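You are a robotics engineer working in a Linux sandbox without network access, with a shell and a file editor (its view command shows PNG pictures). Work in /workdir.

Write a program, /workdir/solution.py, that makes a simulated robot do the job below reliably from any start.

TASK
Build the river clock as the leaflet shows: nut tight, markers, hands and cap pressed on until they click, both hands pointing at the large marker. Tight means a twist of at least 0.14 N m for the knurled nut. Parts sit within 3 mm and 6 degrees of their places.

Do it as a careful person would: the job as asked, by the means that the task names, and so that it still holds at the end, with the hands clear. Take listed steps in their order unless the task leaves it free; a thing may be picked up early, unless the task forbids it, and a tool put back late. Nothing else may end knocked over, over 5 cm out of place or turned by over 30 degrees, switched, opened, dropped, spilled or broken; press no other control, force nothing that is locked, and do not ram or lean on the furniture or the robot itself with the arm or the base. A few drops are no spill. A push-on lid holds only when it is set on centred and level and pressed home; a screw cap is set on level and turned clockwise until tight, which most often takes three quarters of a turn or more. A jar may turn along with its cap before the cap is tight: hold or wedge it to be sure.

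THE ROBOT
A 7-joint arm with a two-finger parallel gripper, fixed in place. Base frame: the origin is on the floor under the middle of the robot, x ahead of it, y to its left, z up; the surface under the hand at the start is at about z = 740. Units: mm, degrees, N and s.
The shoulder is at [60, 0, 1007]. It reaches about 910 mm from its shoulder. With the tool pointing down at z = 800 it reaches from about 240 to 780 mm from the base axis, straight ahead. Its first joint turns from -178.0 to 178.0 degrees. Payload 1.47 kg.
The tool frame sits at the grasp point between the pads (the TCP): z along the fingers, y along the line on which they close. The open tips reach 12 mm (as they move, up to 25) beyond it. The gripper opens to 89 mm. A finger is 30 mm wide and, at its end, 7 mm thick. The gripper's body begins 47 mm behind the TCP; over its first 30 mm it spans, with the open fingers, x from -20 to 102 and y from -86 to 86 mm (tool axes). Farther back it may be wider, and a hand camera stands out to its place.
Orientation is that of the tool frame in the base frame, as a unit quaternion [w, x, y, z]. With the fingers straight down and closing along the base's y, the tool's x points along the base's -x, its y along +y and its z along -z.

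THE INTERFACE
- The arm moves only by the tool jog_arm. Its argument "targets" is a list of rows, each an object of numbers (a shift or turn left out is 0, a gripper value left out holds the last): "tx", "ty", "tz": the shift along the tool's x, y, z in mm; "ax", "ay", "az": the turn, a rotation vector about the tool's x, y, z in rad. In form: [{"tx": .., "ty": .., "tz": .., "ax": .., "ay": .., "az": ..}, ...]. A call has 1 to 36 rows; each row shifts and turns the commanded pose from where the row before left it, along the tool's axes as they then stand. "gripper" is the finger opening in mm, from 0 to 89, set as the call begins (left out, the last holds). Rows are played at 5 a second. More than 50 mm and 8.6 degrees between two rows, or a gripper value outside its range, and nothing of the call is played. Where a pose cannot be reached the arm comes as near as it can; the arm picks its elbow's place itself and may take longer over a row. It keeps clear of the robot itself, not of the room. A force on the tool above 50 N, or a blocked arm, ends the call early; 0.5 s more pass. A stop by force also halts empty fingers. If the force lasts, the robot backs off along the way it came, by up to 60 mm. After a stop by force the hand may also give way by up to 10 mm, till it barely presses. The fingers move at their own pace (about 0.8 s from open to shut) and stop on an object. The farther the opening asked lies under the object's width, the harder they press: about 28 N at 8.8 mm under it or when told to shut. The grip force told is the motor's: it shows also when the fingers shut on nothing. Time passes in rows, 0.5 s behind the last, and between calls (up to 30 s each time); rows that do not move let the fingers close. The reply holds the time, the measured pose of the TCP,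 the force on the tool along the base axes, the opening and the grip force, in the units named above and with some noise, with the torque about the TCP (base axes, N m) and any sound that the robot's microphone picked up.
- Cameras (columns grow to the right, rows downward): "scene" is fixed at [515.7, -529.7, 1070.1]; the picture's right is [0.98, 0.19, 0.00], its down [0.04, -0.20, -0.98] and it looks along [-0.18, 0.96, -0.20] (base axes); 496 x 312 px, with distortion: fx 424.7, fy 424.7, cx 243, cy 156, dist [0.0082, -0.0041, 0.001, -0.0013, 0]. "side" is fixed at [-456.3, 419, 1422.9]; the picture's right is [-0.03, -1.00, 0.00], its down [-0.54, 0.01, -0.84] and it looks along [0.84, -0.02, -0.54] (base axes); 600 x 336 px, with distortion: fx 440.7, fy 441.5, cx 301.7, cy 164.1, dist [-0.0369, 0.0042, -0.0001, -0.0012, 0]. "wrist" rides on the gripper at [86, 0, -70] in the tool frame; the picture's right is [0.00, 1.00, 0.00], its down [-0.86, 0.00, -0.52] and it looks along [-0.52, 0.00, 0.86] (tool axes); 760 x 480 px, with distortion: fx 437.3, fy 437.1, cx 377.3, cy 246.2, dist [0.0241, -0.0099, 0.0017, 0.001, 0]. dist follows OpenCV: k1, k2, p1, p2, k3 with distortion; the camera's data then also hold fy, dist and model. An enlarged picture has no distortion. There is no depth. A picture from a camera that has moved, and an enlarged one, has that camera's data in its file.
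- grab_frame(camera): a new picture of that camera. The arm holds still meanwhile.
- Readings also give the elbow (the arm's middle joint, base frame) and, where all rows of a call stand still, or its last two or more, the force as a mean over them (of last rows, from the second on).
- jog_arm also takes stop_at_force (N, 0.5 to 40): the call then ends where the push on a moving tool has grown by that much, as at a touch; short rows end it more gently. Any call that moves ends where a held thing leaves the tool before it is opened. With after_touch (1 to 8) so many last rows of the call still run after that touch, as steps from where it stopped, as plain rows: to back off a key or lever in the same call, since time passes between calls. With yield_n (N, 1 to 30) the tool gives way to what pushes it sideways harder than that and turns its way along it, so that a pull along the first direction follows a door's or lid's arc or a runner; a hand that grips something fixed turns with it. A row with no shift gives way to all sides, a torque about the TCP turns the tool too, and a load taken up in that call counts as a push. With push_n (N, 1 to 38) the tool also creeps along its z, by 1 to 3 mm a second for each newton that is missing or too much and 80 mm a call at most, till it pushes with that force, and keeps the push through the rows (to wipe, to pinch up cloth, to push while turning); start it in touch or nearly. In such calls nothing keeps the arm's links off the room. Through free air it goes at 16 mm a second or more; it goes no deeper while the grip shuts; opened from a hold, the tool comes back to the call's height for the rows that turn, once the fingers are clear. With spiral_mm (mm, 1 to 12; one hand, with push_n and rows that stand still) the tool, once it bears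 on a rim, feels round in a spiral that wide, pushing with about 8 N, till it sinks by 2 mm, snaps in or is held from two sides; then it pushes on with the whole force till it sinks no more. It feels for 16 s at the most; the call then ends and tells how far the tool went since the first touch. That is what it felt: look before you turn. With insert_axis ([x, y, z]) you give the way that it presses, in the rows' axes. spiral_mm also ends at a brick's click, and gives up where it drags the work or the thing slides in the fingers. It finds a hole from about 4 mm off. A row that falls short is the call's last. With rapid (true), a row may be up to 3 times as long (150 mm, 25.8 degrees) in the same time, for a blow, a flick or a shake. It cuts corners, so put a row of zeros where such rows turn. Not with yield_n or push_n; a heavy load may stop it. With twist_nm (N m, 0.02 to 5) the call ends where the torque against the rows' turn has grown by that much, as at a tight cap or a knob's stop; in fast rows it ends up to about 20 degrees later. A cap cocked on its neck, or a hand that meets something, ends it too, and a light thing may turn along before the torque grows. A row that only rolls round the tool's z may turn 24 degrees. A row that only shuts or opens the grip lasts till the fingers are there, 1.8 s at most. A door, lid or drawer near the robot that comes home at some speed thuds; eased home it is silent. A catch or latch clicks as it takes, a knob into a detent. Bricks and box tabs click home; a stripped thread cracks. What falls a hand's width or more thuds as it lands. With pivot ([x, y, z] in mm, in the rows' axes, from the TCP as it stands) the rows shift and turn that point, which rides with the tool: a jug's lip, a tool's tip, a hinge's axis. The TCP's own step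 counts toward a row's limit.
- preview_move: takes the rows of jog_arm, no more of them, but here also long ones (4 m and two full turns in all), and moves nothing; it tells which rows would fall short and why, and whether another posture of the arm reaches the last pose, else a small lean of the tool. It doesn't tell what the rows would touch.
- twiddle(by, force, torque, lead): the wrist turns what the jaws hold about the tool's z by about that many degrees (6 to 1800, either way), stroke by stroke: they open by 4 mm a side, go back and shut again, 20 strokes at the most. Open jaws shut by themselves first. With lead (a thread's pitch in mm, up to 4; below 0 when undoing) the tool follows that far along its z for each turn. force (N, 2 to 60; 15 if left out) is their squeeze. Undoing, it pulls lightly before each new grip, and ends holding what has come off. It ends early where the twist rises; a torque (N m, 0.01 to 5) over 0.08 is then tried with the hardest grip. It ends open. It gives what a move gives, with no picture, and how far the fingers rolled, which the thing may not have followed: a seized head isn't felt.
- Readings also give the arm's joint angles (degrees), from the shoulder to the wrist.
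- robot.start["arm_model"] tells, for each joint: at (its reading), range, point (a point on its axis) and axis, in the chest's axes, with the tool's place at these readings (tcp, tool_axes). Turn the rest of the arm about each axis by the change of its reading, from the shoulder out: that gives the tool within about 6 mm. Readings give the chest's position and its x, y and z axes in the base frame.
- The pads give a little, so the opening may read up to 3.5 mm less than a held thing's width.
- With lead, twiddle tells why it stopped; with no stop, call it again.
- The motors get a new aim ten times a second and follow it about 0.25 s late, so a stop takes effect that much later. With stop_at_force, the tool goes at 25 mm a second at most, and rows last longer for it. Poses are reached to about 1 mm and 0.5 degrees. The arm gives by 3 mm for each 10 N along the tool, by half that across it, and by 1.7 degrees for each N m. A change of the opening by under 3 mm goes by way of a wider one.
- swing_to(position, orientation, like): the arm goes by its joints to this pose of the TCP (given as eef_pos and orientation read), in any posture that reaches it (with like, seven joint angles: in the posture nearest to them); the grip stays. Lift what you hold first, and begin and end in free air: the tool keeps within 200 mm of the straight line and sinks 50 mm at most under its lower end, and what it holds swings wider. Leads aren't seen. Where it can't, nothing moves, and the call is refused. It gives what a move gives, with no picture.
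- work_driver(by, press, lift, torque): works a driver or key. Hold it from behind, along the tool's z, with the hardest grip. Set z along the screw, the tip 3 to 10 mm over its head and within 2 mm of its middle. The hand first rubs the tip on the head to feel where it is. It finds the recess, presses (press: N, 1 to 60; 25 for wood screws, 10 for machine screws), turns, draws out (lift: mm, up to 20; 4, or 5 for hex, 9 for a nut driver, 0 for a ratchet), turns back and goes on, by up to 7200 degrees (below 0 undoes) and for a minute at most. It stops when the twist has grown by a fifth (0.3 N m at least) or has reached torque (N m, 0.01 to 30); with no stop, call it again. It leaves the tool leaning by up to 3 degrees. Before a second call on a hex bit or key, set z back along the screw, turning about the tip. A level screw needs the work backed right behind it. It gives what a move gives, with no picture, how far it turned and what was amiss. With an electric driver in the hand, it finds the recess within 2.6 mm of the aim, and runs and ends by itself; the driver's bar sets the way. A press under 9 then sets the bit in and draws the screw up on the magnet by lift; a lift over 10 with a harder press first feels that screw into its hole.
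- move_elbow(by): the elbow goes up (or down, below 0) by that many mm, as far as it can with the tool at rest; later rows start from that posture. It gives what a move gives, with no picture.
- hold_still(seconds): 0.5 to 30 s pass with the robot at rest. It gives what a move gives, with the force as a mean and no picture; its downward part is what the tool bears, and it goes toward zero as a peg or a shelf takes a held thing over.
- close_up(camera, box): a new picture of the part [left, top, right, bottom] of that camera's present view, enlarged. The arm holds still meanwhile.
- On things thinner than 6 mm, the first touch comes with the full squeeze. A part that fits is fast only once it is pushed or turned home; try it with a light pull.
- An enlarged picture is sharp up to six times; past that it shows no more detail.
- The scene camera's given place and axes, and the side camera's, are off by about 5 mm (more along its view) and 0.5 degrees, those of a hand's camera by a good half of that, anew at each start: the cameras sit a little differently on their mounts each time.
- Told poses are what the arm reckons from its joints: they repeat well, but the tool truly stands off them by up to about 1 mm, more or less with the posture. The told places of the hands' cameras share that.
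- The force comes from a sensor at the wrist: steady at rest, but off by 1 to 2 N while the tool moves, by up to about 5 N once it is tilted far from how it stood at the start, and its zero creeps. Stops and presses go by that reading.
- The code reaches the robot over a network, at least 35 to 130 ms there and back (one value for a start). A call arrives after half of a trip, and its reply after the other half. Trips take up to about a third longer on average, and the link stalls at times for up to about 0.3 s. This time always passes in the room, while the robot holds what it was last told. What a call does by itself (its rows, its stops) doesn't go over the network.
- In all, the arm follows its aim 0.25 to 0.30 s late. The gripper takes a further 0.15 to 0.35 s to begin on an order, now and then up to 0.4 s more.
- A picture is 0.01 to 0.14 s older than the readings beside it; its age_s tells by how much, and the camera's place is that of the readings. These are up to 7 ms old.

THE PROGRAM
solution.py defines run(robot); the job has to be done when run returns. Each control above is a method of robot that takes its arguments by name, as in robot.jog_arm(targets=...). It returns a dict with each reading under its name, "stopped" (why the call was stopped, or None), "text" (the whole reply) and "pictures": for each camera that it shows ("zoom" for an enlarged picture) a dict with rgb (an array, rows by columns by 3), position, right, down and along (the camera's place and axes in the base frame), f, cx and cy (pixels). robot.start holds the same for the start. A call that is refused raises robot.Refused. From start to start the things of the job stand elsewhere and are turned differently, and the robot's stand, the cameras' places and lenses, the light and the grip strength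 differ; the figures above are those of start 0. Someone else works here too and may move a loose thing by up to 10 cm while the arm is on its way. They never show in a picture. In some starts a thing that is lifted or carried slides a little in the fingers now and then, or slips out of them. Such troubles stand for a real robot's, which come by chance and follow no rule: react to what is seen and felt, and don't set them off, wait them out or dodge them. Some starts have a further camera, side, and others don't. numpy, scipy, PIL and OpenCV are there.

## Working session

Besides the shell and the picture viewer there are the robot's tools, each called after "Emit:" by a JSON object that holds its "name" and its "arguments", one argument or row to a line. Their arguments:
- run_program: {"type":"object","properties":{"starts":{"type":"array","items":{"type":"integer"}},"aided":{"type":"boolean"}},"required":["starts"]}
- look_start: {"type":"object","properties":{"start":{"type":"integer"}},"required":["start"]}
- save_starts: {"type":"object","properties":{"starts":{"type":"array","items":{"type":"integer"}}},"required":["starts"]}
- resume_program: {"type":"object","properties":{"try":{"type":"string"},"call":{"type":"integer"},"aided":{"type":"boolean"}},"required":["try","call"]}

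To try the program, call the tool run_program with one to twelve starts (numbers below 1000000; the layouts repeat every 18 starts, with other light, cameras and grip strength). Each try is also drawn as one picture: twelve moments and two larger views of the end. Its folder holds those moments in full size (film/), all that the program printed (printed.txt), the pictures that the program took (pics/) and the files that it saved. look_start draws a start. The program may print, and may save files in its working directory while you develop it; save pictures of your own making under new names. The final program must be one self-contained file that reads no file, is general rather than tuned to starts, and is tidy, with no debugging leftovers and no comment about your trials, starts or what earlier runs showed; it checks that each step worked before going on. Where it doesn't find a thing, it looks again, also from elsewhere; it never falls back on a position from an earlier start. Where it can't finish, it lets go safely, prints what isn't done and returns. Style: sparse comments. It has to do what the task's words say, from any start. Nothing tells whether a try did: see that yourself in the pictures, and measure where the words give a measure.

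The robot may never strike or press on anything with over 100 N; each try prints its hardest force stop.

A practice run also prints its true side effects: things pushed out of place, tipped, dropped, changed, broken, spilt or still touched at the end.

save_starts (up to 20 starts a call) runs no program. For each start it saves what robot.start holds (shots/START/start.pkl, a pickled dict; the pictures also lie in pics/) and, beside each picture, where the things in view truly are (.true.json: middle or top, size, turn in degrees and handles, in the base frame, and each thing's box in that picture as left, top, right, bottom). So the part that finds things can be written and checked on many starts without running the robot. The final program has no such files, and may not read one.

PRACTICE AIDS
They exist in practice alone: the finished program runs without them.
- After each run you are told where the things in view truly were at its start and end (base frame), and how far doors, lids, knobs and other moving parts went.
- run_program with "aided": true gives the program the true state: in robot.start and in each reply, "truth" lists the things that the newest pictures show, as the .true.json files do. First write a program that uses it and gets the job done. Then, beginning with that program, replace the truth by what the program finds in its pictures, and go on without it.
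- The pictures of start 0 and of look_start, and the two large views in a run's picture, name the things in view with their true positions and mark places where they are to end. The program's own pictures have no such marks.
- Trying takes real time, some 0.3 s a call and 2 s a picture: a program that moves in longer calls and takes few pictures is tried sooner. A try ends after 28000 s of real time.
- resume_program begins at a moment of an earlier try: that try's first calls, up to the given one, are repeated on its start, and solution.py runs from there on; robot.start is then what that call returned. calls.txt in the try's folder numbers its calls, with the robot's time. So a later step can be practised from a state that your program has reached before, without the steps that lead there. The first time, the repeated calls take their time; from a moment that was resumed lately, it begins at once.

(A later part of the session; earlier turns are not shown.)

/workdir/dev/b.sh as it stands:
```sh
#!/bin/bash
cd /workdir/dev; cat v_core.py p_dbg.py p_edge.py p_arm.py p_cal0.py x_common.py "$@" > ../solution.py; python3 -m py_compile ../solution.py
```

```bash
cd /workdir; wc -l src/*.py; cat src/b.sh
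```

```text
    95 src/a_core.py
    96 src/b_edge.py
   173 src/c_map.py
   321 src/d_parts.py
   203 src/e_arm.py
    10 src/ed.py
   327 src/f_bench.py
    90 src/g_face.py
   319 src/h_hand.py
   360 src/h_job.py
    39 src/lab.py
    13 src/q.py
     9 src/q2.py
    11 src/show.py
    12 src/t1.py
    30 src/t10.py
     7 src/t11.py
    10 src/t12.py
    16 src/t13.py
     9 src/t14.py
    18 src/t15.py
    13 src/t16.py
    17 src/t17.py
    16 src/t18.py
    19 src/t19.py
    15 src/t2.py
    12 src/t20.py
    15 src/t21.py
    29 src/t22.py
    58 src/t23.py
    20 src/t24.py
    23 src/t25.py
    19 src/t26.py
     8 src/t3.py
    15 src/t4.py
     6 src/t5.py
    14 src/t6.py
    17 src/t7.py
    15 src/t8.py
    27 src/t9.py
   320 src/x1.py
    42 src/x2.py
    93 src/z_dbg.py
    30 src/z_drop.py
    22 src/z_exp.py
     2 src/z_face.py
    29 src/z_nut.py
  3064 total
#!/bin/bash
cd /workdir/src; cat a_core.py b_edge.py c_map.py d_parts.py e_arm.py f_bench.py g_face.py h_hand.py h_job.py "$@" > ../solution.py; python3 -m py_compile ../solution.py
```

```bash
cd /workdir/src; cat h_job.py
```

```text
class Job(Handler):
    """The steps of the leaflet."""
    attempts = 6

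    def __init__(self, robot):
        super().__init__(robot)
        self.pinched = []
        self.doubts = []

    def prepare(self):
        self.find_jig()
        for _ in range(3):
            if not all(self.one(kind) for kind in ('face', 'leaflet', 'block')):
                self.survey()
        if not self.one('face'):
            raise Trouble('the face is not in sight')
        jig = self.one('jig')
        for turn in (0, -40, 40):
            views = self.close_ups(jig.spot(0, 0, 6), jig.yaw + 90 + turn, 0, 185, 62, 89)
            jig.pos, jig.axes, share = fit_edges(views, jig_edges, jig.pos, jig.axes, [3, 3, .5, 0, 0, 2], (3.5, 2, 1.2, .6, .4))
            if share > .4:
                jig.fitted = True
                return
        raise Trouble('the nest cannot be made out')

    def clear_jig(self):
        self.clear(lambda t: t.kind != 'movement' and gaps([self.one('jig')], t.middle[None])[0].min() < 0)

    def seat_movement(self):
        jig = self.one('jig')
        self.clear_jig()
        self.fetch('movement')
        if self.lower(jig.pos, self.best_yaw(jig.pos, jig.yaw + np.array([90, 0, 180])), 10, 3) > 3:
            raise Trouble('the movement does not go into the nest')
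        movement = self.let_go(jig.pos)
        views = self.close_ups(jig.spot(0, 0, 30), jig.yaw + 90, 0, 190, 52, 66)
        movement.pos, movement.axes, share = fit_edges(views, movement_edges, jig.pos, jig.axes, [2, 2, .5, 0, 0, 2])
        if share < .4 or apart(movement.pos, jig.pos) > 2.5:
            raise Trouble('the movement does not sit in the nest')
        movement.pos[2], movement.fitted = jig.pos[2], True

    def sight_face(self, turn=0):
        face = self.one('face')
        self.go_to_look(*self.viewpoint(face.spot(0, 0, 14), self.one('jig').yaw + 90 + turn, 0, 215), 80)
        return self.fit_dots(face, self.sight_dots(self.arm.look(), face))

    def look_at_face(self):
        if not any(self.sight_face(turn) for turn in (0, -60, 60)):
            raise Trouble('the face is not where it was')

    def pinch_path(self, pinch):
        """Poses from over the rest to clear of the jig, each with the fingers' opening."""
        face, movement, axes = self.one('face'), self.one('movement'), self.one('jig').axes
        carry = [pinch.carrying(at_height(face.pos + (movement.pos - face.pos) * s, 840), rot_z(face.yaw + wrap(bearing(axes[:, 0]) - face.yaw) * s))
                 for s in (.33, .66)]
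        parts = [*pinch.picking(face), carry, *pinch.placing(movement.pos, axes)]
        return [(*pose, width) for part, width in zip(parts, (36, 36, 36, 22, 14, 14, 14, 14, 23)) for pose in part]

    def rank_pinches(self):
        """Ways to take the face that the arm reaches, with the low points that the gripper sweeps, best first."""
        face, kin, ranked = self.one('face'), self.arm.kin, []
        fixed = [t for t in self.things if t.kind in ('jig', 'block', 'leaflet')] + [rest_of(face)]
        loose = [t for t in self.things if t.kind in SHAPES and not t.fitted]
        for pinch in (Pinch(angle, side) for angle in range(165, 355, 5) for side in (1, -1)):
            path = self.pinch_path(pinch)
            points = np.vstack([pos + tool_points(width) @ axes.T for pos, axes, width in path])
            points = points[points[:, 2] < TABLE + 42]
            distance, depth = gaps(fixed, points)
            room = np.where(depth > -1, distance, 99).min()
            margin = kin.margin([pose[:2] for pose in path]) if room > 1.5 else -1
            if margin > 5:
                ranked.append((min(margin, 25) + 2 * min(room, 5) - 4 * sum(touches(t, points) for t in loose), pinch, points))
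        return [r[1:] for r in sorted(ranked, key=lambda r: -r[0])]

    def reach_for_face(self):
        """Bring the gripper, turned on its side, over the rim of the face."""
        arm, face = self.arm, self.one('face')
        for pinch, points in [r for r in self.rank_pinches() if all(abs(r[0].angle - a) > 7 for a in self.pinched)][:6]:
            self.keep_out = points[::7]
            self.clear(lambda t: touches(t, points))
            path = [pose[:2] for pose in self.pinch_path(pinch)]
            if self.change_posture(*path[0], 36) and arm.can_follow(path):
                self.pinched.append(pinch.angle)
                if not self.fit_dots(face, self.sight_dots(arm.look(), face)):
                    break
                face.pos[2] = TABLE + 24
                return pinch
        raise Trouble('the face cannot be reached')

    def carry_face(self, pinch):
        """Pinch the face and leave it on the shaft, or else back on its rest."""
        arm = self.arm
        down, under, lift, close, up = pinch.picking(self.one('face'))
        if arm.jog(down, rest=1) and arm.jog(under, step=8, rest=1, stop_at_force=6.):
            arm.jog(lift, turn=5, rest=1)
            arm.grip(22)
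            arm.jog(close, turn=5, rest=1)
            if abs(arm.grip(0, rest=3) - 13) < 3:
                if arm.jog(up, step=10, turn=3) and self.thread_face(pinch):
                    return
                if arm.width < 10:
                    arm.jog([(arm.pos - 30 * arm.axes[:, 2] + rise * UP, arm.axes) for rise in (5, 90)], step=15)
                    raise Trouble('the face slipped out of the fingers')
                arm.jog(up[::-1] + close, step=10, turn=3)
            arm.grip(22)
            arm.jog(lift[-1:], turn=5)
            arm.grip(36)
            arm.jog(lift[::-1], turn=5)
        arm.jog(under[:1] + down[::-1], step=15)
        raise Trouble('the face could not be brought onto the shaft')

    def sight_held_face(self, pinch):
        """Measure how the face sits in the pinch; gives the shaft's foot as the same pictures show it."""
        arm, movement = self.arm, self.one('movement')
        views = [arm.look()] + [arm.enlarge(np.array([377, row]), np.array([127, 80])) for row in (80, 220, 400)]
        axes = arm.axes @ pinch.hold[1].T
        pos, axes = sight_rim(views, arm.pos - axes @ pinch.hold[0], axes)
        pinch.hold = (arm.pos - pos) @ axes, axes.T @ arm.axes
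        shaft = fit_edges(views[2:3], turned([(5, 19, 43.5)] + SHAFT[1:], spacing=.3), movement.pos, np.eye(3), [0, 3, 3, 0, 0, 0],
                          (3, 2, 1.2, .6, .4), rot_z(bearing(movement.pos - views[0].pos)))
        return at_height(shaft.pos, movement.pos[2]), heading(bearing(movement.pos - views[0].pos))

    def thread_face(self, pinch):
        """Lower the held face over the shaft, feeling for it along the line of sight, and slip out from under it."""
        arm, jig, movement = self.arm, self.one('jig'), self.one('movement')
        (pos, tool), = pinch.placing(movement.pos, jig.axes)[0]
        if not arm.jog([(pos + 8 * UP, tool), (pos, tool)], step=20, turn=4, rest=2):
            return False
        arm.true_up()
        shaft, ray = self.sight_held_face(pinch)
        for along in (0, -2.5, 2.5, -5, 5):
            over, thread, leave = pinch.placing(shaft + along * ray, jig.axes)
            arm.jog(over, step=8, turn=3, rest=1)
            arm.true_up()
            short = arm.feel(thread, 4., step=3, turn=2)
            if arm.width < 10:
                return False
            if short < 5:
                face = self.one('face')
                self.things = [t for t in self.things if t.kind != 'rest'] + [rest_of(face)]
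                face.pos, face.axes = movement.pos + 18 * UP, jig.axes
                arm.grip(23)
                arm.jog(leave[:3], step=5, turn=3, stop_at_force=8.)
                arm.jog(leave[2:])
                return True
        arm.jog(over, step=8, turn=3)
        return False

    def face_is_seated(self):
        face, jig = self.one('face'), self.one('jig')
        return (self.sight_face() and apart(face.pos, self.one('movement').pos) < 3 and abs(face.pos[2] - jig.pos[2] - 18) < 1.5
                and abs(wrap(face.yaw - jig.yaw)) < 3.5)

    def square_face(self):
        """Push the flat into line with the sides of the open fingers, just over the fence."""
        arm, jig = self.arm, self.one('jig')
        axes, height = upright(jig.yaw + 90), 29.5 + tip_reach(66)
        self.go(jig.spot(0, -104, height + 22), axes, width=66)
        if arm.move(jig.spot(0, -104, height), step=8, stop_at_force=4.):
            arm.move(jig.spot(0, -87.5, height), step=1.5, stop_at_force=3.)
        arm.jog([(jig.spot(0, -100, height + rise), axes) for rise in (0, 30)], step=10)

    def seat_face(self):
        if apart(self.one('face').pos, self.one('movement').pos) > 15:
            self.clear_jig()
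            self.look_at_face()
            if abs(self.one('face').pos[2] - TABLE - 24) > 4:
                raise Trouble('the face is off its rest')
            self.carry_face(self.reach_for_face())
            self.turn_upright()
        for _ in range(3):
            if self.face_is_seated():
                self.one('face').fitted = True
                return
            self.square_face()
        raise Trouble('the face does not lie on the movement')

    def look_at_shaft(self, stack=(), half=26):
        """Measure the shaft, with the parts that are on it as (radius, bottom, top); gives the pictures."""
        movement, top = self.one('movement'), max([33] + [s[2] for s in stack])
        sections = list(stack) + [(radius, max(low, top), high) for radius, low, high in SHAFT if high > top + 2]
        views = self.close_ups(movement.spot(0, 0, 50), self.one('jig').yaw + 90, 0, 165, half, 50)
        fit = fit_edges(views, turned(sections, spacing=.5), movement.pos, movement.axes, [1.5, 1.5, .4, 0, 0, 0], (1.6, 1, .6, .4))
        if fit.share > .5:
            movement.pos = at_height(fit.pos, movement.pos[2])
        return views

    def record(self, kind, foot):
        """Count the part as fitted, and forget what was taken for it."""
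        self.things = [t for t in self.things if t.kind != kind] + [Thing(kind, foot)]
        self.things[-1].fitted = True

    def washer_is_on(self):
        views, foot = self.look_at_shaft(), self.one('movement').spot(0, 0, 32)
        fit = fit_edges(views, lambda eye: ring(12.5, 2), foot, np.eye(3), [1, 1, 1, 0, 0, 0], (2, 1.2, .6, .4))
        return fit.share > .68 and np.linalg.norm(fit.pos - foot) < 2.5

    def seat_washer(self):
        movement = self.one('movement')
        if not self.washer_is_on():
            self.fetch('washer')
            foot = movement.spot(0, 0, 32)
            if self.lower(foot, self.best_yaw(foot, self.one('jig').yaw + np.array([90, 60, 120, 30])), 39, 9) > 9:
                raise Trouble('the washer does not go on the shaft')
            self.let_go(foot)
            if not self.washer_is_on():
                raise Trouble('the washer does not lie on the face')
        self.record('washer', movement.spot(0, 0, 32))

    def nut_height(self):
        """How high the nut is on the shaft, or None."""
        views, movement = self.look_at_shaft(STACK[:1]), self.one('movement')
        fit = max((fit_edges(views, SHAPES['nut'].edges, movement.spot(0, 0, height), np.eye(3), [.5, .5, 1, 0, 0, 0], (1.3, .7, .4))
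                   for height in (34, 36.5, 39, 41.5)), key=lambda f: f.share)
        covered = match_outline(views, [brass_mask(view, fit.pos) for view in views], Thing('nut', fit.pos), 4, [0], .15)
        return fit.pos[2] - movement.pos[2] if covered else None

    def grip_nut(self, yaw):
        """Take a new hold with the wrist wound back."""
        arm, pos = self.arm, self.one('movement').spot(0, 0, 36.6 + tip_reach(22))
        arm.grip(32)
        arm.roll(wrap(yaw - yaw_and_lean(arm.aim[1])[0] - 120) + 120)
        arm.move(pos, upright(yaw), step=10, rest=1)
        arm.true_up()
        arm.move(pos, upright(yaw), rest=3)
        arm.zero()
        if abs(arm.grip(0) - 22) > 2.5:
            raise Trouble('the fingers missed the nut')

    def tighten(self, yaw):
        """Turn on slowly; the fingers ride over the knurl before they could strip the thread. Gives the twist reached."""
        arm, twists = self.arm, []
        self.grip_nut(yaw)
        arm.roll(-160, turn=6)
        for _ in range(14):
            arm.roll(-5, rest=1)
            twists.append(arm.twist)
        return sorted(twists)[-2]

    def seat_nut(self):
        arm, movement = self.arm, self.one('movement')
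        yaw, twists = arm.kin.azimuth(movement.pos) + 115, [0]
        if self.nut_height() is None:
            self.fetch('nut')
            if self.lower(movement.spot(0, 0, 39.5), yaw, 32, 3) > 3:
                raise Trouble('the nut does not reach the thread')
            self.held = None
            arm.rise(-1.5)
            arm.roll(-230, lead=1., twist_nm=.08)
        else:
            self.go(movement.spot(0, 0, 85 + tip_reach(32)), upright(yaw), width=32)
        self.record('nut', movement.spot(0, 0, 34))
        for _ in range(16):
            self.grip_nut(yaw)
            if not arm.roll(-230, lead=1., twist_nm=.08):
                twists.append(self.tighten(yaw))
            if max(twists) > .165 or sum(twist > .1 for twist in twists) == 3:
                break
        arm.grip(32)
        arm.rise(45, step=15)
        height = self.nut_height()
        if max(twists) < .115 or height is None or height > 38:
            raise Trouble('the nut does not get tight')
        if max(twists) < .135:
            self.doubts.append(f'the fingers could twist the nut with only {max(twists):.2f} N m')
        self.look_at_face()

    def press_home(self, foot, yaw, above):
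        """Press the held part on until it clicks, giving way to what pushes it sideways."""
        arm, kind = self.arm, self.held.kind
        for _ in range(3):
            self.lower(foot, yaw, above, 2.5)
            for _ in range(12):
                if arm.snapped() or arm.push > 20:
                    break
                arm.move(arm.aim[0] + .12 * at_height(arm.force - arm.unloaded[0], 0) - 1.6 * UP, rest=1)
            if arm.snapped():
                return self.let_go(foot)
            arm.move(at_height(arm.aim[0], arm.pos[2] + above), step=4, stop_at_force=6.)
        raise Trouble(f'the {kind} does not click')

    def is_seated(self, kind, foot, yaw=None):
        shape, azimuth = SHAPES[kind], self.one('jig').yaw + 90
        for turn in (0, -35):
            views = self.close_ups(foot + shape.height / 2 * UP, azimuth + turn, 0, 175, 25 if yaw is None else 55, 50)
            fit = fit_edges(views, shape.edges, foot, rot_z(yaw or 0), [2, 2, 2, 0, 0, 0 if yaw is None else 4])
            if fit.share > .45 and np.linalg.norm(fit.pos - foot) < 3 and abs(wrap(bearing(fit.axes[:, 0]) - (yaw or 0))) < 5:
                return True
        return False

    def click_on(self, kind, foot, above, yaws, yaw=None):
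        """Press such a part on at foot, pointing along yaw if that is given; what has clicked is never pulled at."""
        self.fetch(kind)
        part = self.press_home(foot, self.best_yaw(foot, yaws if yaw is None else [yaw - self.twist()]), above)
        if not self.arm.snapped():
            raise Trouble(f'the {kind} came loose again')
        part.fitted = True
        if not self.is_seated(kind, foot, yaw):
            self.doubts.append(f'the {kind} clicked but is not seen in its place')

    def seat_marker(self, kind, angle):
        self.look_at_face()
        face = self.one('face')
        foot = face.pos + 62 * heading(face.yaw + angle) + 6.7 * UP
        self.click_on(kind, foot, 11, face.yaw + 90 + np.array([0, -30, 30, -60, 60, -90, 90]))

    def seat_hand(self, kind, level):
        self.look_at_face()
        self.look_at_shaft(STACK[1:level])
        height = STACK[level][1]
        self.click_on(kind, self.one('movement').spot(0, 0, height), 71 - height, None, self.one('face').yaw + 90)

    def seat_cap(self):
        self.look_at_shaft(STACK[2:])
        self.click_on('cap', self.one('movement').spot(0, 0, 63.7), 8, self.one('jig').yaw + np.array([90, 60, 120]))

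    def steps(self):
        markers = [(f'marker at {hour}', partial(self.seat_marker, 'large marker' if hour == 12 else 'small marker', 90 - 30 * hour))
                   for hour in (3, 6, 9, 12)]
        return [('movement', self.seat_movement), ('face', self.seat_face), ('washer', self.seat_washer), ('nut', self.seat_nut), *markers,
                ('hour hand', partial(self.seat_hand, 'hour hand', 2)), ('minute hand', partial(self.seat_hand, 'minute hand', 3)),
                ('cap', self.seat_cap)]

    def persist(self, name, step):
        """Try a step until it works, getting free and looking over the bench again after each mishap."""
        for attempt in range(self.attempts):
            try:
                if attempt:
                    self.get_free()
                    self.blanks = []
                    self.survey()
                return step()
            except (Trouble, self.arm.robot.Refused) as trouble:
                print(f'{name}: {trouble}')
        raise Trouble(f'the {name} could not be fitted')

    def withdraw(self):
        for _ in range(3):
            try:
                self.get_free()
                break
            except (Trouble, self.arm.robot.Refused) as trouble:
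                print(trouble)
        self.arm.move(at_height(self.arm.aim[0], max(self.arm.aim[0][2], TABLE + 250)))


def run(robot):
    job = Job(robot)
    left = job.steps()
    try:
        job.prepare()
        while left:
            job.persist(*left[0])
            left.pop(0)
        print('; '.join(job.doubts) or 'The clock is built.')
    except (Trouble, robot.Refused) as trouble:
        print(f'Stopped: {trouble}. Not done: {", ".join(name for name, _ in left)}.')
    job.withdraw()
```

```bash
cd /workdir/src; cat h_hand.py
```

```text
class Handler(Bench):
    """Takes parts, carries them and sets them down."""

    def __init__(self, robot):
        super().__init__(robot)
        self.keep_out = np.zeros((0, 3))
        self.grasp = None
        self.seat = None

    def choose_grasp(self, thing):
        """A grasp, and whether it serves the part's next step or only moves it to a better place."""
        kind, plan, along = thing.kind, partial(self.plan_grasp, thing), bearing(thing.axes[:, 2])
        if kind == 'movement' and thing.lies:
            plan = partial(self.plan_grasp, Thing('bush', thing.spot(0, 0, 33), thing.axes))
        elif kind == 'movement' and thing.leans:
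            plan = partial(self.plan_grasp, Thing('bush', thing.spot(0, 0, 25), thing.axes), whole=thing)
        if thing.lies and kind != 'washer':
            grasp = plan([along], .5, (0,), [{'movement': 0, 'nut': -13.5, 'cap': -13.5}.get(kind, -15)])
            turns = [0, 180] * (kind not in HANDS) + [90, 270] * (kind != 'movement')
            return (grasp, True) if grasp else (plan(along + np.array(turns), .5), False)
        if thing.leans or thing.lies:
            yaws = thing.yaw + np.array([0, 180]) if kind in HANDS else along + np.array([0, 180, 15, -15, 165, 195])
            lowest = 3 if kind == 'movement' else SHAPES[kind].tips
            return next(filter(None, (plan(yaws, lowest + more) for more in (0, 2, 4))), None), False
        if not thing.standing:
            grasp = plan([thing.yaw] if kind in HANDS else None, 2, (0,), [-11])
            return (grasp, True) if grasp else (plan(thing.yaw + np.arange(-45, 316, 15) if kind in HANDS else None, 2), False)
        if kind == 'washer':
            if thing.pos[2] < self.floor(thing.pos) + 5:
                grasp = plan(tips=-.7, leans=(45,), corner=-15)
                return grasp and grasp._replace(width=24, squeeze=18), True
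            across = self.one('block').yaw + 90
            return plan([across, across + 180]) or plan(across + np.array([-15, 15, 165, 195])) or plan(), True
        yaws = thing.yaw + np.arange(0, 360, 90) if kind == 'movement' else None
        offsets = (0,) if kind in ('movement', 'nut') + HANDS else (0, -7, 7)
        grasp = plan(thing.yaw + HUB_FLATS if kind in HANDS else yaws, leans=(0,), offsets=offsets)
        return (grasp, True) if grasp else (plan(yaws), False)

    def by_shaft(self, thing):
        movement = self.one('movement')
        return bool(movement and movement.fitted and apart(thing.middle, movement.pos) < 25)

    def over_hole(self, place):
        block, face = self.one('block'), self.one('face')
        if self.floor(place) == TABLE + 17:
            return abs((place - block.pos) @ block.axes[:, 1]) < 8
        return any(apart(place, face.pos + 62 * heading(face.yaw + angle)) < 8 for angle in range(0, 360, 90))

    def missing_studs(self):
        fitted = [t.kind for t in self.things if t.fitted]
        return [kind for kind, count in zip(STUDS, (3, 1, 1)) if fitted.count(kind) < count]

    def locate(self, thing, views):
        """Refine the part's kind and pose from close pictures; False if it isn't there."""
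        floors, kinds = [float(self.floor(thing.middle))], self.missing_studs() if thing.kind in STUDS + ('stud',) else [thing.kind]
        if thing.kind == 'washer' and floors[0] == TABLE + 17:
            floors.append(TABLE + 26)
        elif 'marker' in kinds[0] and self.over_hole(thing.middle):
            floors.append(floors[0] - 7)
        reach = 24 if self.by_shaft(thing) or thing.kind in HANDS + ('movement',) else 12
        rises = np.arange(0, 37, 4) if self.by_shaft(thing) else np.arange(0, 13, 3)
        others = [lump for t in self.things if t.fitted and t.kind in SHAPES for lump in t.lumps[:3]]
        found = identify(views, kinds, thing.middle, floors, reach, rises, others)
        if found:
            thing.kind, thing.pos, thing.axes = found.kind, found.pos, found.axes
        return found is not None

    def look_closely(self, thing):
        grasp, _ = self.choose_grasp(thing)
        yaw, lean = (grasp.yaw, min(grasp.lean, 32)) if grasp else (self.arm.kin.azimuth(thing.pos), 12)
        ahead, height, distance, half = {'movement': (0, 25, 200, 58), 'hour hand': (12, 4, 170, 40),
                                         'minute hand': (18, 4, 170, 48)}.get(thing.kind, (0, 0, 165, 25))
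        target = thing.spot(ahead, 0, height) if height else thing.middle
        half += 18 * self.by_shaft(thing)
        return self.locate(thing, self.close_ups(target, yaw, lean, distance, half, max(SHAPES[thing.kind].width + 13, 40)))

    def inspect(self, thing):
        """Look at a part from close by; one that isn't there is struck off, and the bench searched anew."""
        if self.look_closely(thing):
            return True
        self.things.remove(thing)
        self.blanks.append(thing.middle)
        if thing.kind != 'stud' or sum(t.kind in STUDS + ('stud',) for t in self.things) < 5:
            self.survey()
        return False

    def take(self, thing, grasp):
        arm, axes = self.arm, upright(grasp.yaw, grasp.lean)
        self.go(at_height(grasp.pos, max(grasp.pos[2], thing.top + tip_reach(grasp.opening)) + 5), axes, width=grasp.opening, skip=thing)
        if abs(arm.width - grasp.opening) > 2:
            arm.grip(grasp.opening)
        low = (grasp.pos + tool_points(grasp.opening) @ axes.T)[:, 2].min() - self.floor(thing.middle)
        if low < 0 or (grasp.lean and low < 5):
            arm.feel([(grasp.pos - (low + 4) * UP, axes)], 2.5, step=2)
            if not grasp.squeeze:
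                arm.rise(1., rest=1)
        else:
            arm.feel([(grasp.pos, axes)], 3.5, step=5, rest=1)
        if arm.pos[2] - grasp.pos[2] > 4.5:
            raise Trouble(f'the fingers met something beside the {thing.kind}')
        if abs(arm.grip(grasp.squeeze) - grasp.width) > 3:
            raise Trouble(f'the fingers missed the {thing.kind}')
        pos, turn = (thing.pos - arm.pos) @ arm.axes, arm.axes.T @ thing.axes
        if thing.kind == 'movement' and thing.standing:
            turn = axes.T @ rot_z(grasp.yaw)
        if thing.fitted:
            arm.zero()
            arm.roll(-12, turn=3, rest=1)
            if 'pop' not in arm.sounds:
                raise Trouble(f'the {thing.kind} does not come loose')
        self.things.remove(thing)
        self.held, self.grasp = Thing(thing.kind, pos, turn), grasp
        self.held.pos[1] -= self.held.middle[1]
        self.seat = self.sight_hold()
        arm.rise(14, step=10)

    def holding(self):
        return self.held is not None and self.arm.width > self.grasp.width - 3

    def sight_hold(self):
        """How far the held part seems to be under its place in the fingers, and how far turned."""
        arm, held, shape = self.arm, self.held, SHAPES[self.held.kind]
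        pos, axes, is_hand = arm.pos + arm.axes @ held.pos, arm.axes @ held.axes, held.kind in HANDS
        half = {'movement': 50, 'hour hand': 36, 'minute hand': 46}.get(held.kind, 20)
        view = arm.close_up(pos + axes @ [12 * is_hand, 0, shape.height / 2], half)
        turned_axes = blade_turned([view], Thing(held.kind, pos, axes), [0, -2, -4]) if is_hand else axes
        fit = max((fit_edges([view], shape.edges, pos - drop * UP, turned_axes, [.15, .4, 1.2, 0, 0, 2 * is_hand], (1.3, .7, .4), arm.axes)
                   for drop in (-2.5, 0, 2.5, 5, 7.5)), key=lambda f: f.share - .01 * abs(pos[2] - f.pos[2]))
        return np.array([pos[2] - fit.pos[2], wrap(bearing(fit.axes[:, 0]) - bearing(axes[:, 0]))])

    def has_slid(self):
        now = self.sight_hold()
        return min(now[0], now[0] - self.seat[0]) > 3 or min(abs(now[1]), abs(now[1] - self.seat[1])) > 3

    def tool_for(self, spot, yaw, lean=None):
        """Tool pose, its camera toward yaw, at which the held part rests on the spot."""
        axes = upright(yaw, self.grasp.lean if lean is None else lean)
        return resting(self.held.kind, axes @ self.held.axes, spot, spot[2]).middle - axes @ self.held.middle, axes

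    def twist(self):
        """Which way the held part points, against the tool's yaw."""
        part = Thing(self.held.kind, np.zeros(3), upright(0, self.grasp.lean) @ self.held.axes)
        return bearing(part.axes[:, 2]) if part.lies else part.yaw * (part.kind in HANDS)

    def best_yaw(self, foot, yaws):
        azimuth, fitted = self.arm.kin.azimuth(foot), [t for t in self.things if t.fitted]
        for room, yaw in product((15, 1), yaws):
            pos, axes = self.tool_for(foot, yaw)
            if (abs(wrap(yaw - azimuth)) < 140 and self.clearance(pos, axes, self.grasp.width + 10, fitted) > room
                    and self.arm.kin.reaches(pos, axes)):
                return yaw
        raise Trouble(f'no way to bring the {self.held.kind} to its place')

    def lower(self, foot, yaw, above, slack):
        """Bring the held part down to its place from that height, feeling for the way in; gives how high it ends."""
        arm, (pos, axes) = self.arm, self.tool_for(foot, yaw)
        self.go(pos + (above + 8) * UP, axes)
        if self.holding() and self.has_slid():
            raise Trouble(f'the {self.held.kind} slid in the fingers')
        arm.move(pos + (above + 5) * UP, axes, rest=1)
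        arm.true_up()
        arm.feel([(pos - 3 * UP, axes)], 3.)
        for _ in range(3):
            if self.holding() and arm.pos[2] - pos[2] > slack and not arm.snapped():
                arm.jog([], rest=4, push_n=9., spiral_mm=3., insert_axis=[float(v) for v in -arm.axes[2]])
                arm.aim = arm.pos, arm.aim[1]
        if not self.holding():
            raise Trouble(f'the {self.held.kind} slipped out of the fingers')
        return arm.pos[2] - pos[2]

    def let_go(self, spot):
        """Take the load off, open and rise; gives the part as it is taken to stand."""
        arm, held = self.arm, self.held
        if arm.push > 2:
            arm.move(at_height(arm.aim[0], arm.pos[2] + .3), rest=2)
        thing = Thing(held.kind, spot, rot_z(bearing(arm.axes @ held.axes[:, 0])))
        self.held = None
        self.things.append(thing)
        arm.grip(self.grasp.width + 10)
        arm.rise(25, step=12)
        return thing

    def set_down(self, spot, yaw, lean=None):
        pos, axes = self.tool_for(spot, yaw, lean)
        self.go(pos + 16 * UP, axes)
        self.arm.feel([(pos - 2.5 * UP, axes)], 2.5, step=3)
        self.let_go(spot)

    def free_spots(self):
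        """Bare places on the bench within easy reach, best first."""
        spots, jig = self.free, self.one('jig')
        reach = apart(spots, self.arm.kin.shoulder)
        room = gaps(self.things, spots)[0].min(1) - 25 * (self.held.kind in HANDS + ('movement',))
        for point in self.keep_out:
            room = np.minimum(room, apart(spots, point))
        cost = apart(spots, self.arm.pos) / 4 + apart(spots, jig.spot(170, -40)) / 4 + np.maximum(np.abs(reach - 470), 110) - 9 * np.minimum(room, 50)
        return spots[np.argsort(cost)[:200:5]]

    def set_aside(self):
        arm, turn = self.arm, self.twist() / 2
        for spot in self.free_spots():
            yaw = arm.kin.azimuth(spot) - turn
            pos, axes = self.tool_for(spot, yaw)
            if self.clearance(pos, axes, self.grasp.width + 14) > 12 and arm.kin.reaches(pos, axes):
                return self.set_down(spot, yaw)
        raise Trouble('no room on the bench')

    def tip_over(self, spots, leans):
        """Set the held part down with the gripper leaning far over, which turns the part by as much."""
        arm, hull = self.arm, tool_points(self.grasp.width + 10)
        for lean, spot, turn in product(leans, spots, (60, -60, 80, -80, 45, -45, 100, -100)):
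            yaw = arm.kin.azimuth(spot) + turn
            pos, axes = self.tool_for(spot, yaw, lean)
            path = [self.tool_for(spot + 45 * UP, yaw, angle) for angle in np.linspace(0, lean, 12)]
            if (self.clearance(pos, axes, self.grasp.width + 10) > 6 and (pos + hull @ axes.T)[:, 2].min() > TABLE + 1.5
                    and all(self.clearance(*pose, self.grasp.width + 10) > 10 for pose in path) and arm.kin.margin(path + [(pos, axes)]) > 8):
                self.go(*path[0])
                if not arm.jog(path[1:], turn=6):
                    raise Trouble('the arm was stopped while it leaned over')
                self.set_down(spot, yaw, lean)
                arm.jog(path[::-1])
                return
        raise Trouble(f'no room to turn the {self.held.kind} over')

    def stand_up(self, thing):
        """Turn the held part toward upright; one that must turn far is set on the face, where the gripper can hang over the edge."""
        tilt, face = math.degrees(math.acos(np.clip(thing.axes[2, 2], -1, 1))), self.one('face')
        if 'marker' in thing.kind and thing.lies or thing.kind in HANDS and not thing.lies:
            self.tip_over([face.spot(47 * a, -47 * b, 14) for a, b in CORNERS], min(tilt, 86) - np.array([0, 5]))
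        else:
            self.tip_over(self.free_spots()[:12], [min(tilt, 63)])

    def likeliest(self, kind):
        """The loose thing to try first for such a part; any that lies on the clock comes before the others."""
        things = [t for t in self.things if not t.fitted and (t.kind == kind or t.kind == 'stud' and kind in STUDS)]
        return min(things, key=lambda t: (self.floor(t.middle) < TABLE + 40, t.kind != kind, apart(t.pos, self.arm.pos)), default=None)

    def search_by_shaft(self, kind):
        """Look where a survey can't tell a dropped part from those that are fitted."""
        if self.one('face').fitted:
            thing = Thing(kind, self.one('movement').spot(0, 0, 32), rot_z(self.one('jig').yaw + 90))
            if self.look_closely(thing):
                self.things = [t for t in self.things if t.kind != thing.kind or t.kind in STUDS] + [thing]

    def fetch(self, kind):
        """Find such a part and take it, first moving it or standing it up if it can't be fitted as it is."""
        first_survey, searched = self.surveys, False
        for _ in range(20):
            if self.surveys > first_survey + 4:
                break
            if not searched and (self.likeliest(kind) is None or self.surveys > first_survey + 1):
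                searched = True
                self.search_by_shaft(kind)
            thing = self.likeliest(kind)
            if thing is None:
                self.things, self.blanks = [t for t in self.things if t.fitted or t.kind not in STUDS], []
                self.survey()
                continue
            if not self.inspect(thing) or thing.kind != kind:
                continue
            grasp, direct = self.choose_grasp(thing)
            if grasp is None:
                self.make_room(thing)
                continue
            self.take(thing, grasp)
            if not direct:
                self.set_aside()
            elif not thing.standing:
                self.stand_up(thing)
            else:
                return
        raise Trouble(f'no {kind} could be found and taken')

    def move_away(self, thing):
        if self.inspect(thing):
            grasp, _ = self.choose_grasp(thing)
            if grasp is None:
                raise Trouble(f'the {thing.kind} is in the way')
            self.take(thing, grasp)
            self.set_aside()

    def make_room(self, thing):
        near = [t for t in self.things if t.kind in SHAPES and t is not thing and not t.fitted and gaps([t], thing.middle[None])[0].min() < 45]
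        if not near:
            raise Trouble(f'the {thing.kind} cannot be taken where it is')
        self.move_away(min(near, key=lambda t: apart(t.middle, thing.middle)))

    def clear(self, in_the_way):
        for _ in range(8):
            things = [t for t in self.things if t.kind in SHAPES and not t.fitted and in_the_way(t)]
            if not things:
                return
            self.move_away(things[0])
        raise Trouble('parts stay in the way')

    def turn_upright(self):
        arm, jig = self.arm, self.one('jig')
        yaw, lean = yaw_and_lean(arm.axes)
        if abs(arm.axes[2, 1]) > .5:
            if not self.change_posture(*self.viewpoint(jig.spot(0, 0, 32), jig.yaw + 90, 0, 260), 80):
                raise Trouble('the wrist cannot be turned back')
        elif lean > 45:
            arm.move(arm.pos + 30 * UP, upright(yaw))

    def get_free(self):
        """Put down what the fingers still hold and rise."""
        arm = self.arm
        arm.aim = arm.pos, arm.axes
        if not self.holding():
            if self.held and arm.grip(0) > 1.5:
                arm.feel([(arm.pos - 60 * UP, arm.axes)], 2.5)
            self.held = None
            arm.grip(arm.width + 10)
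        arm.rise(40, step=10)
        self.turn_upright()
        if self.held:
            self.set_aside()
```

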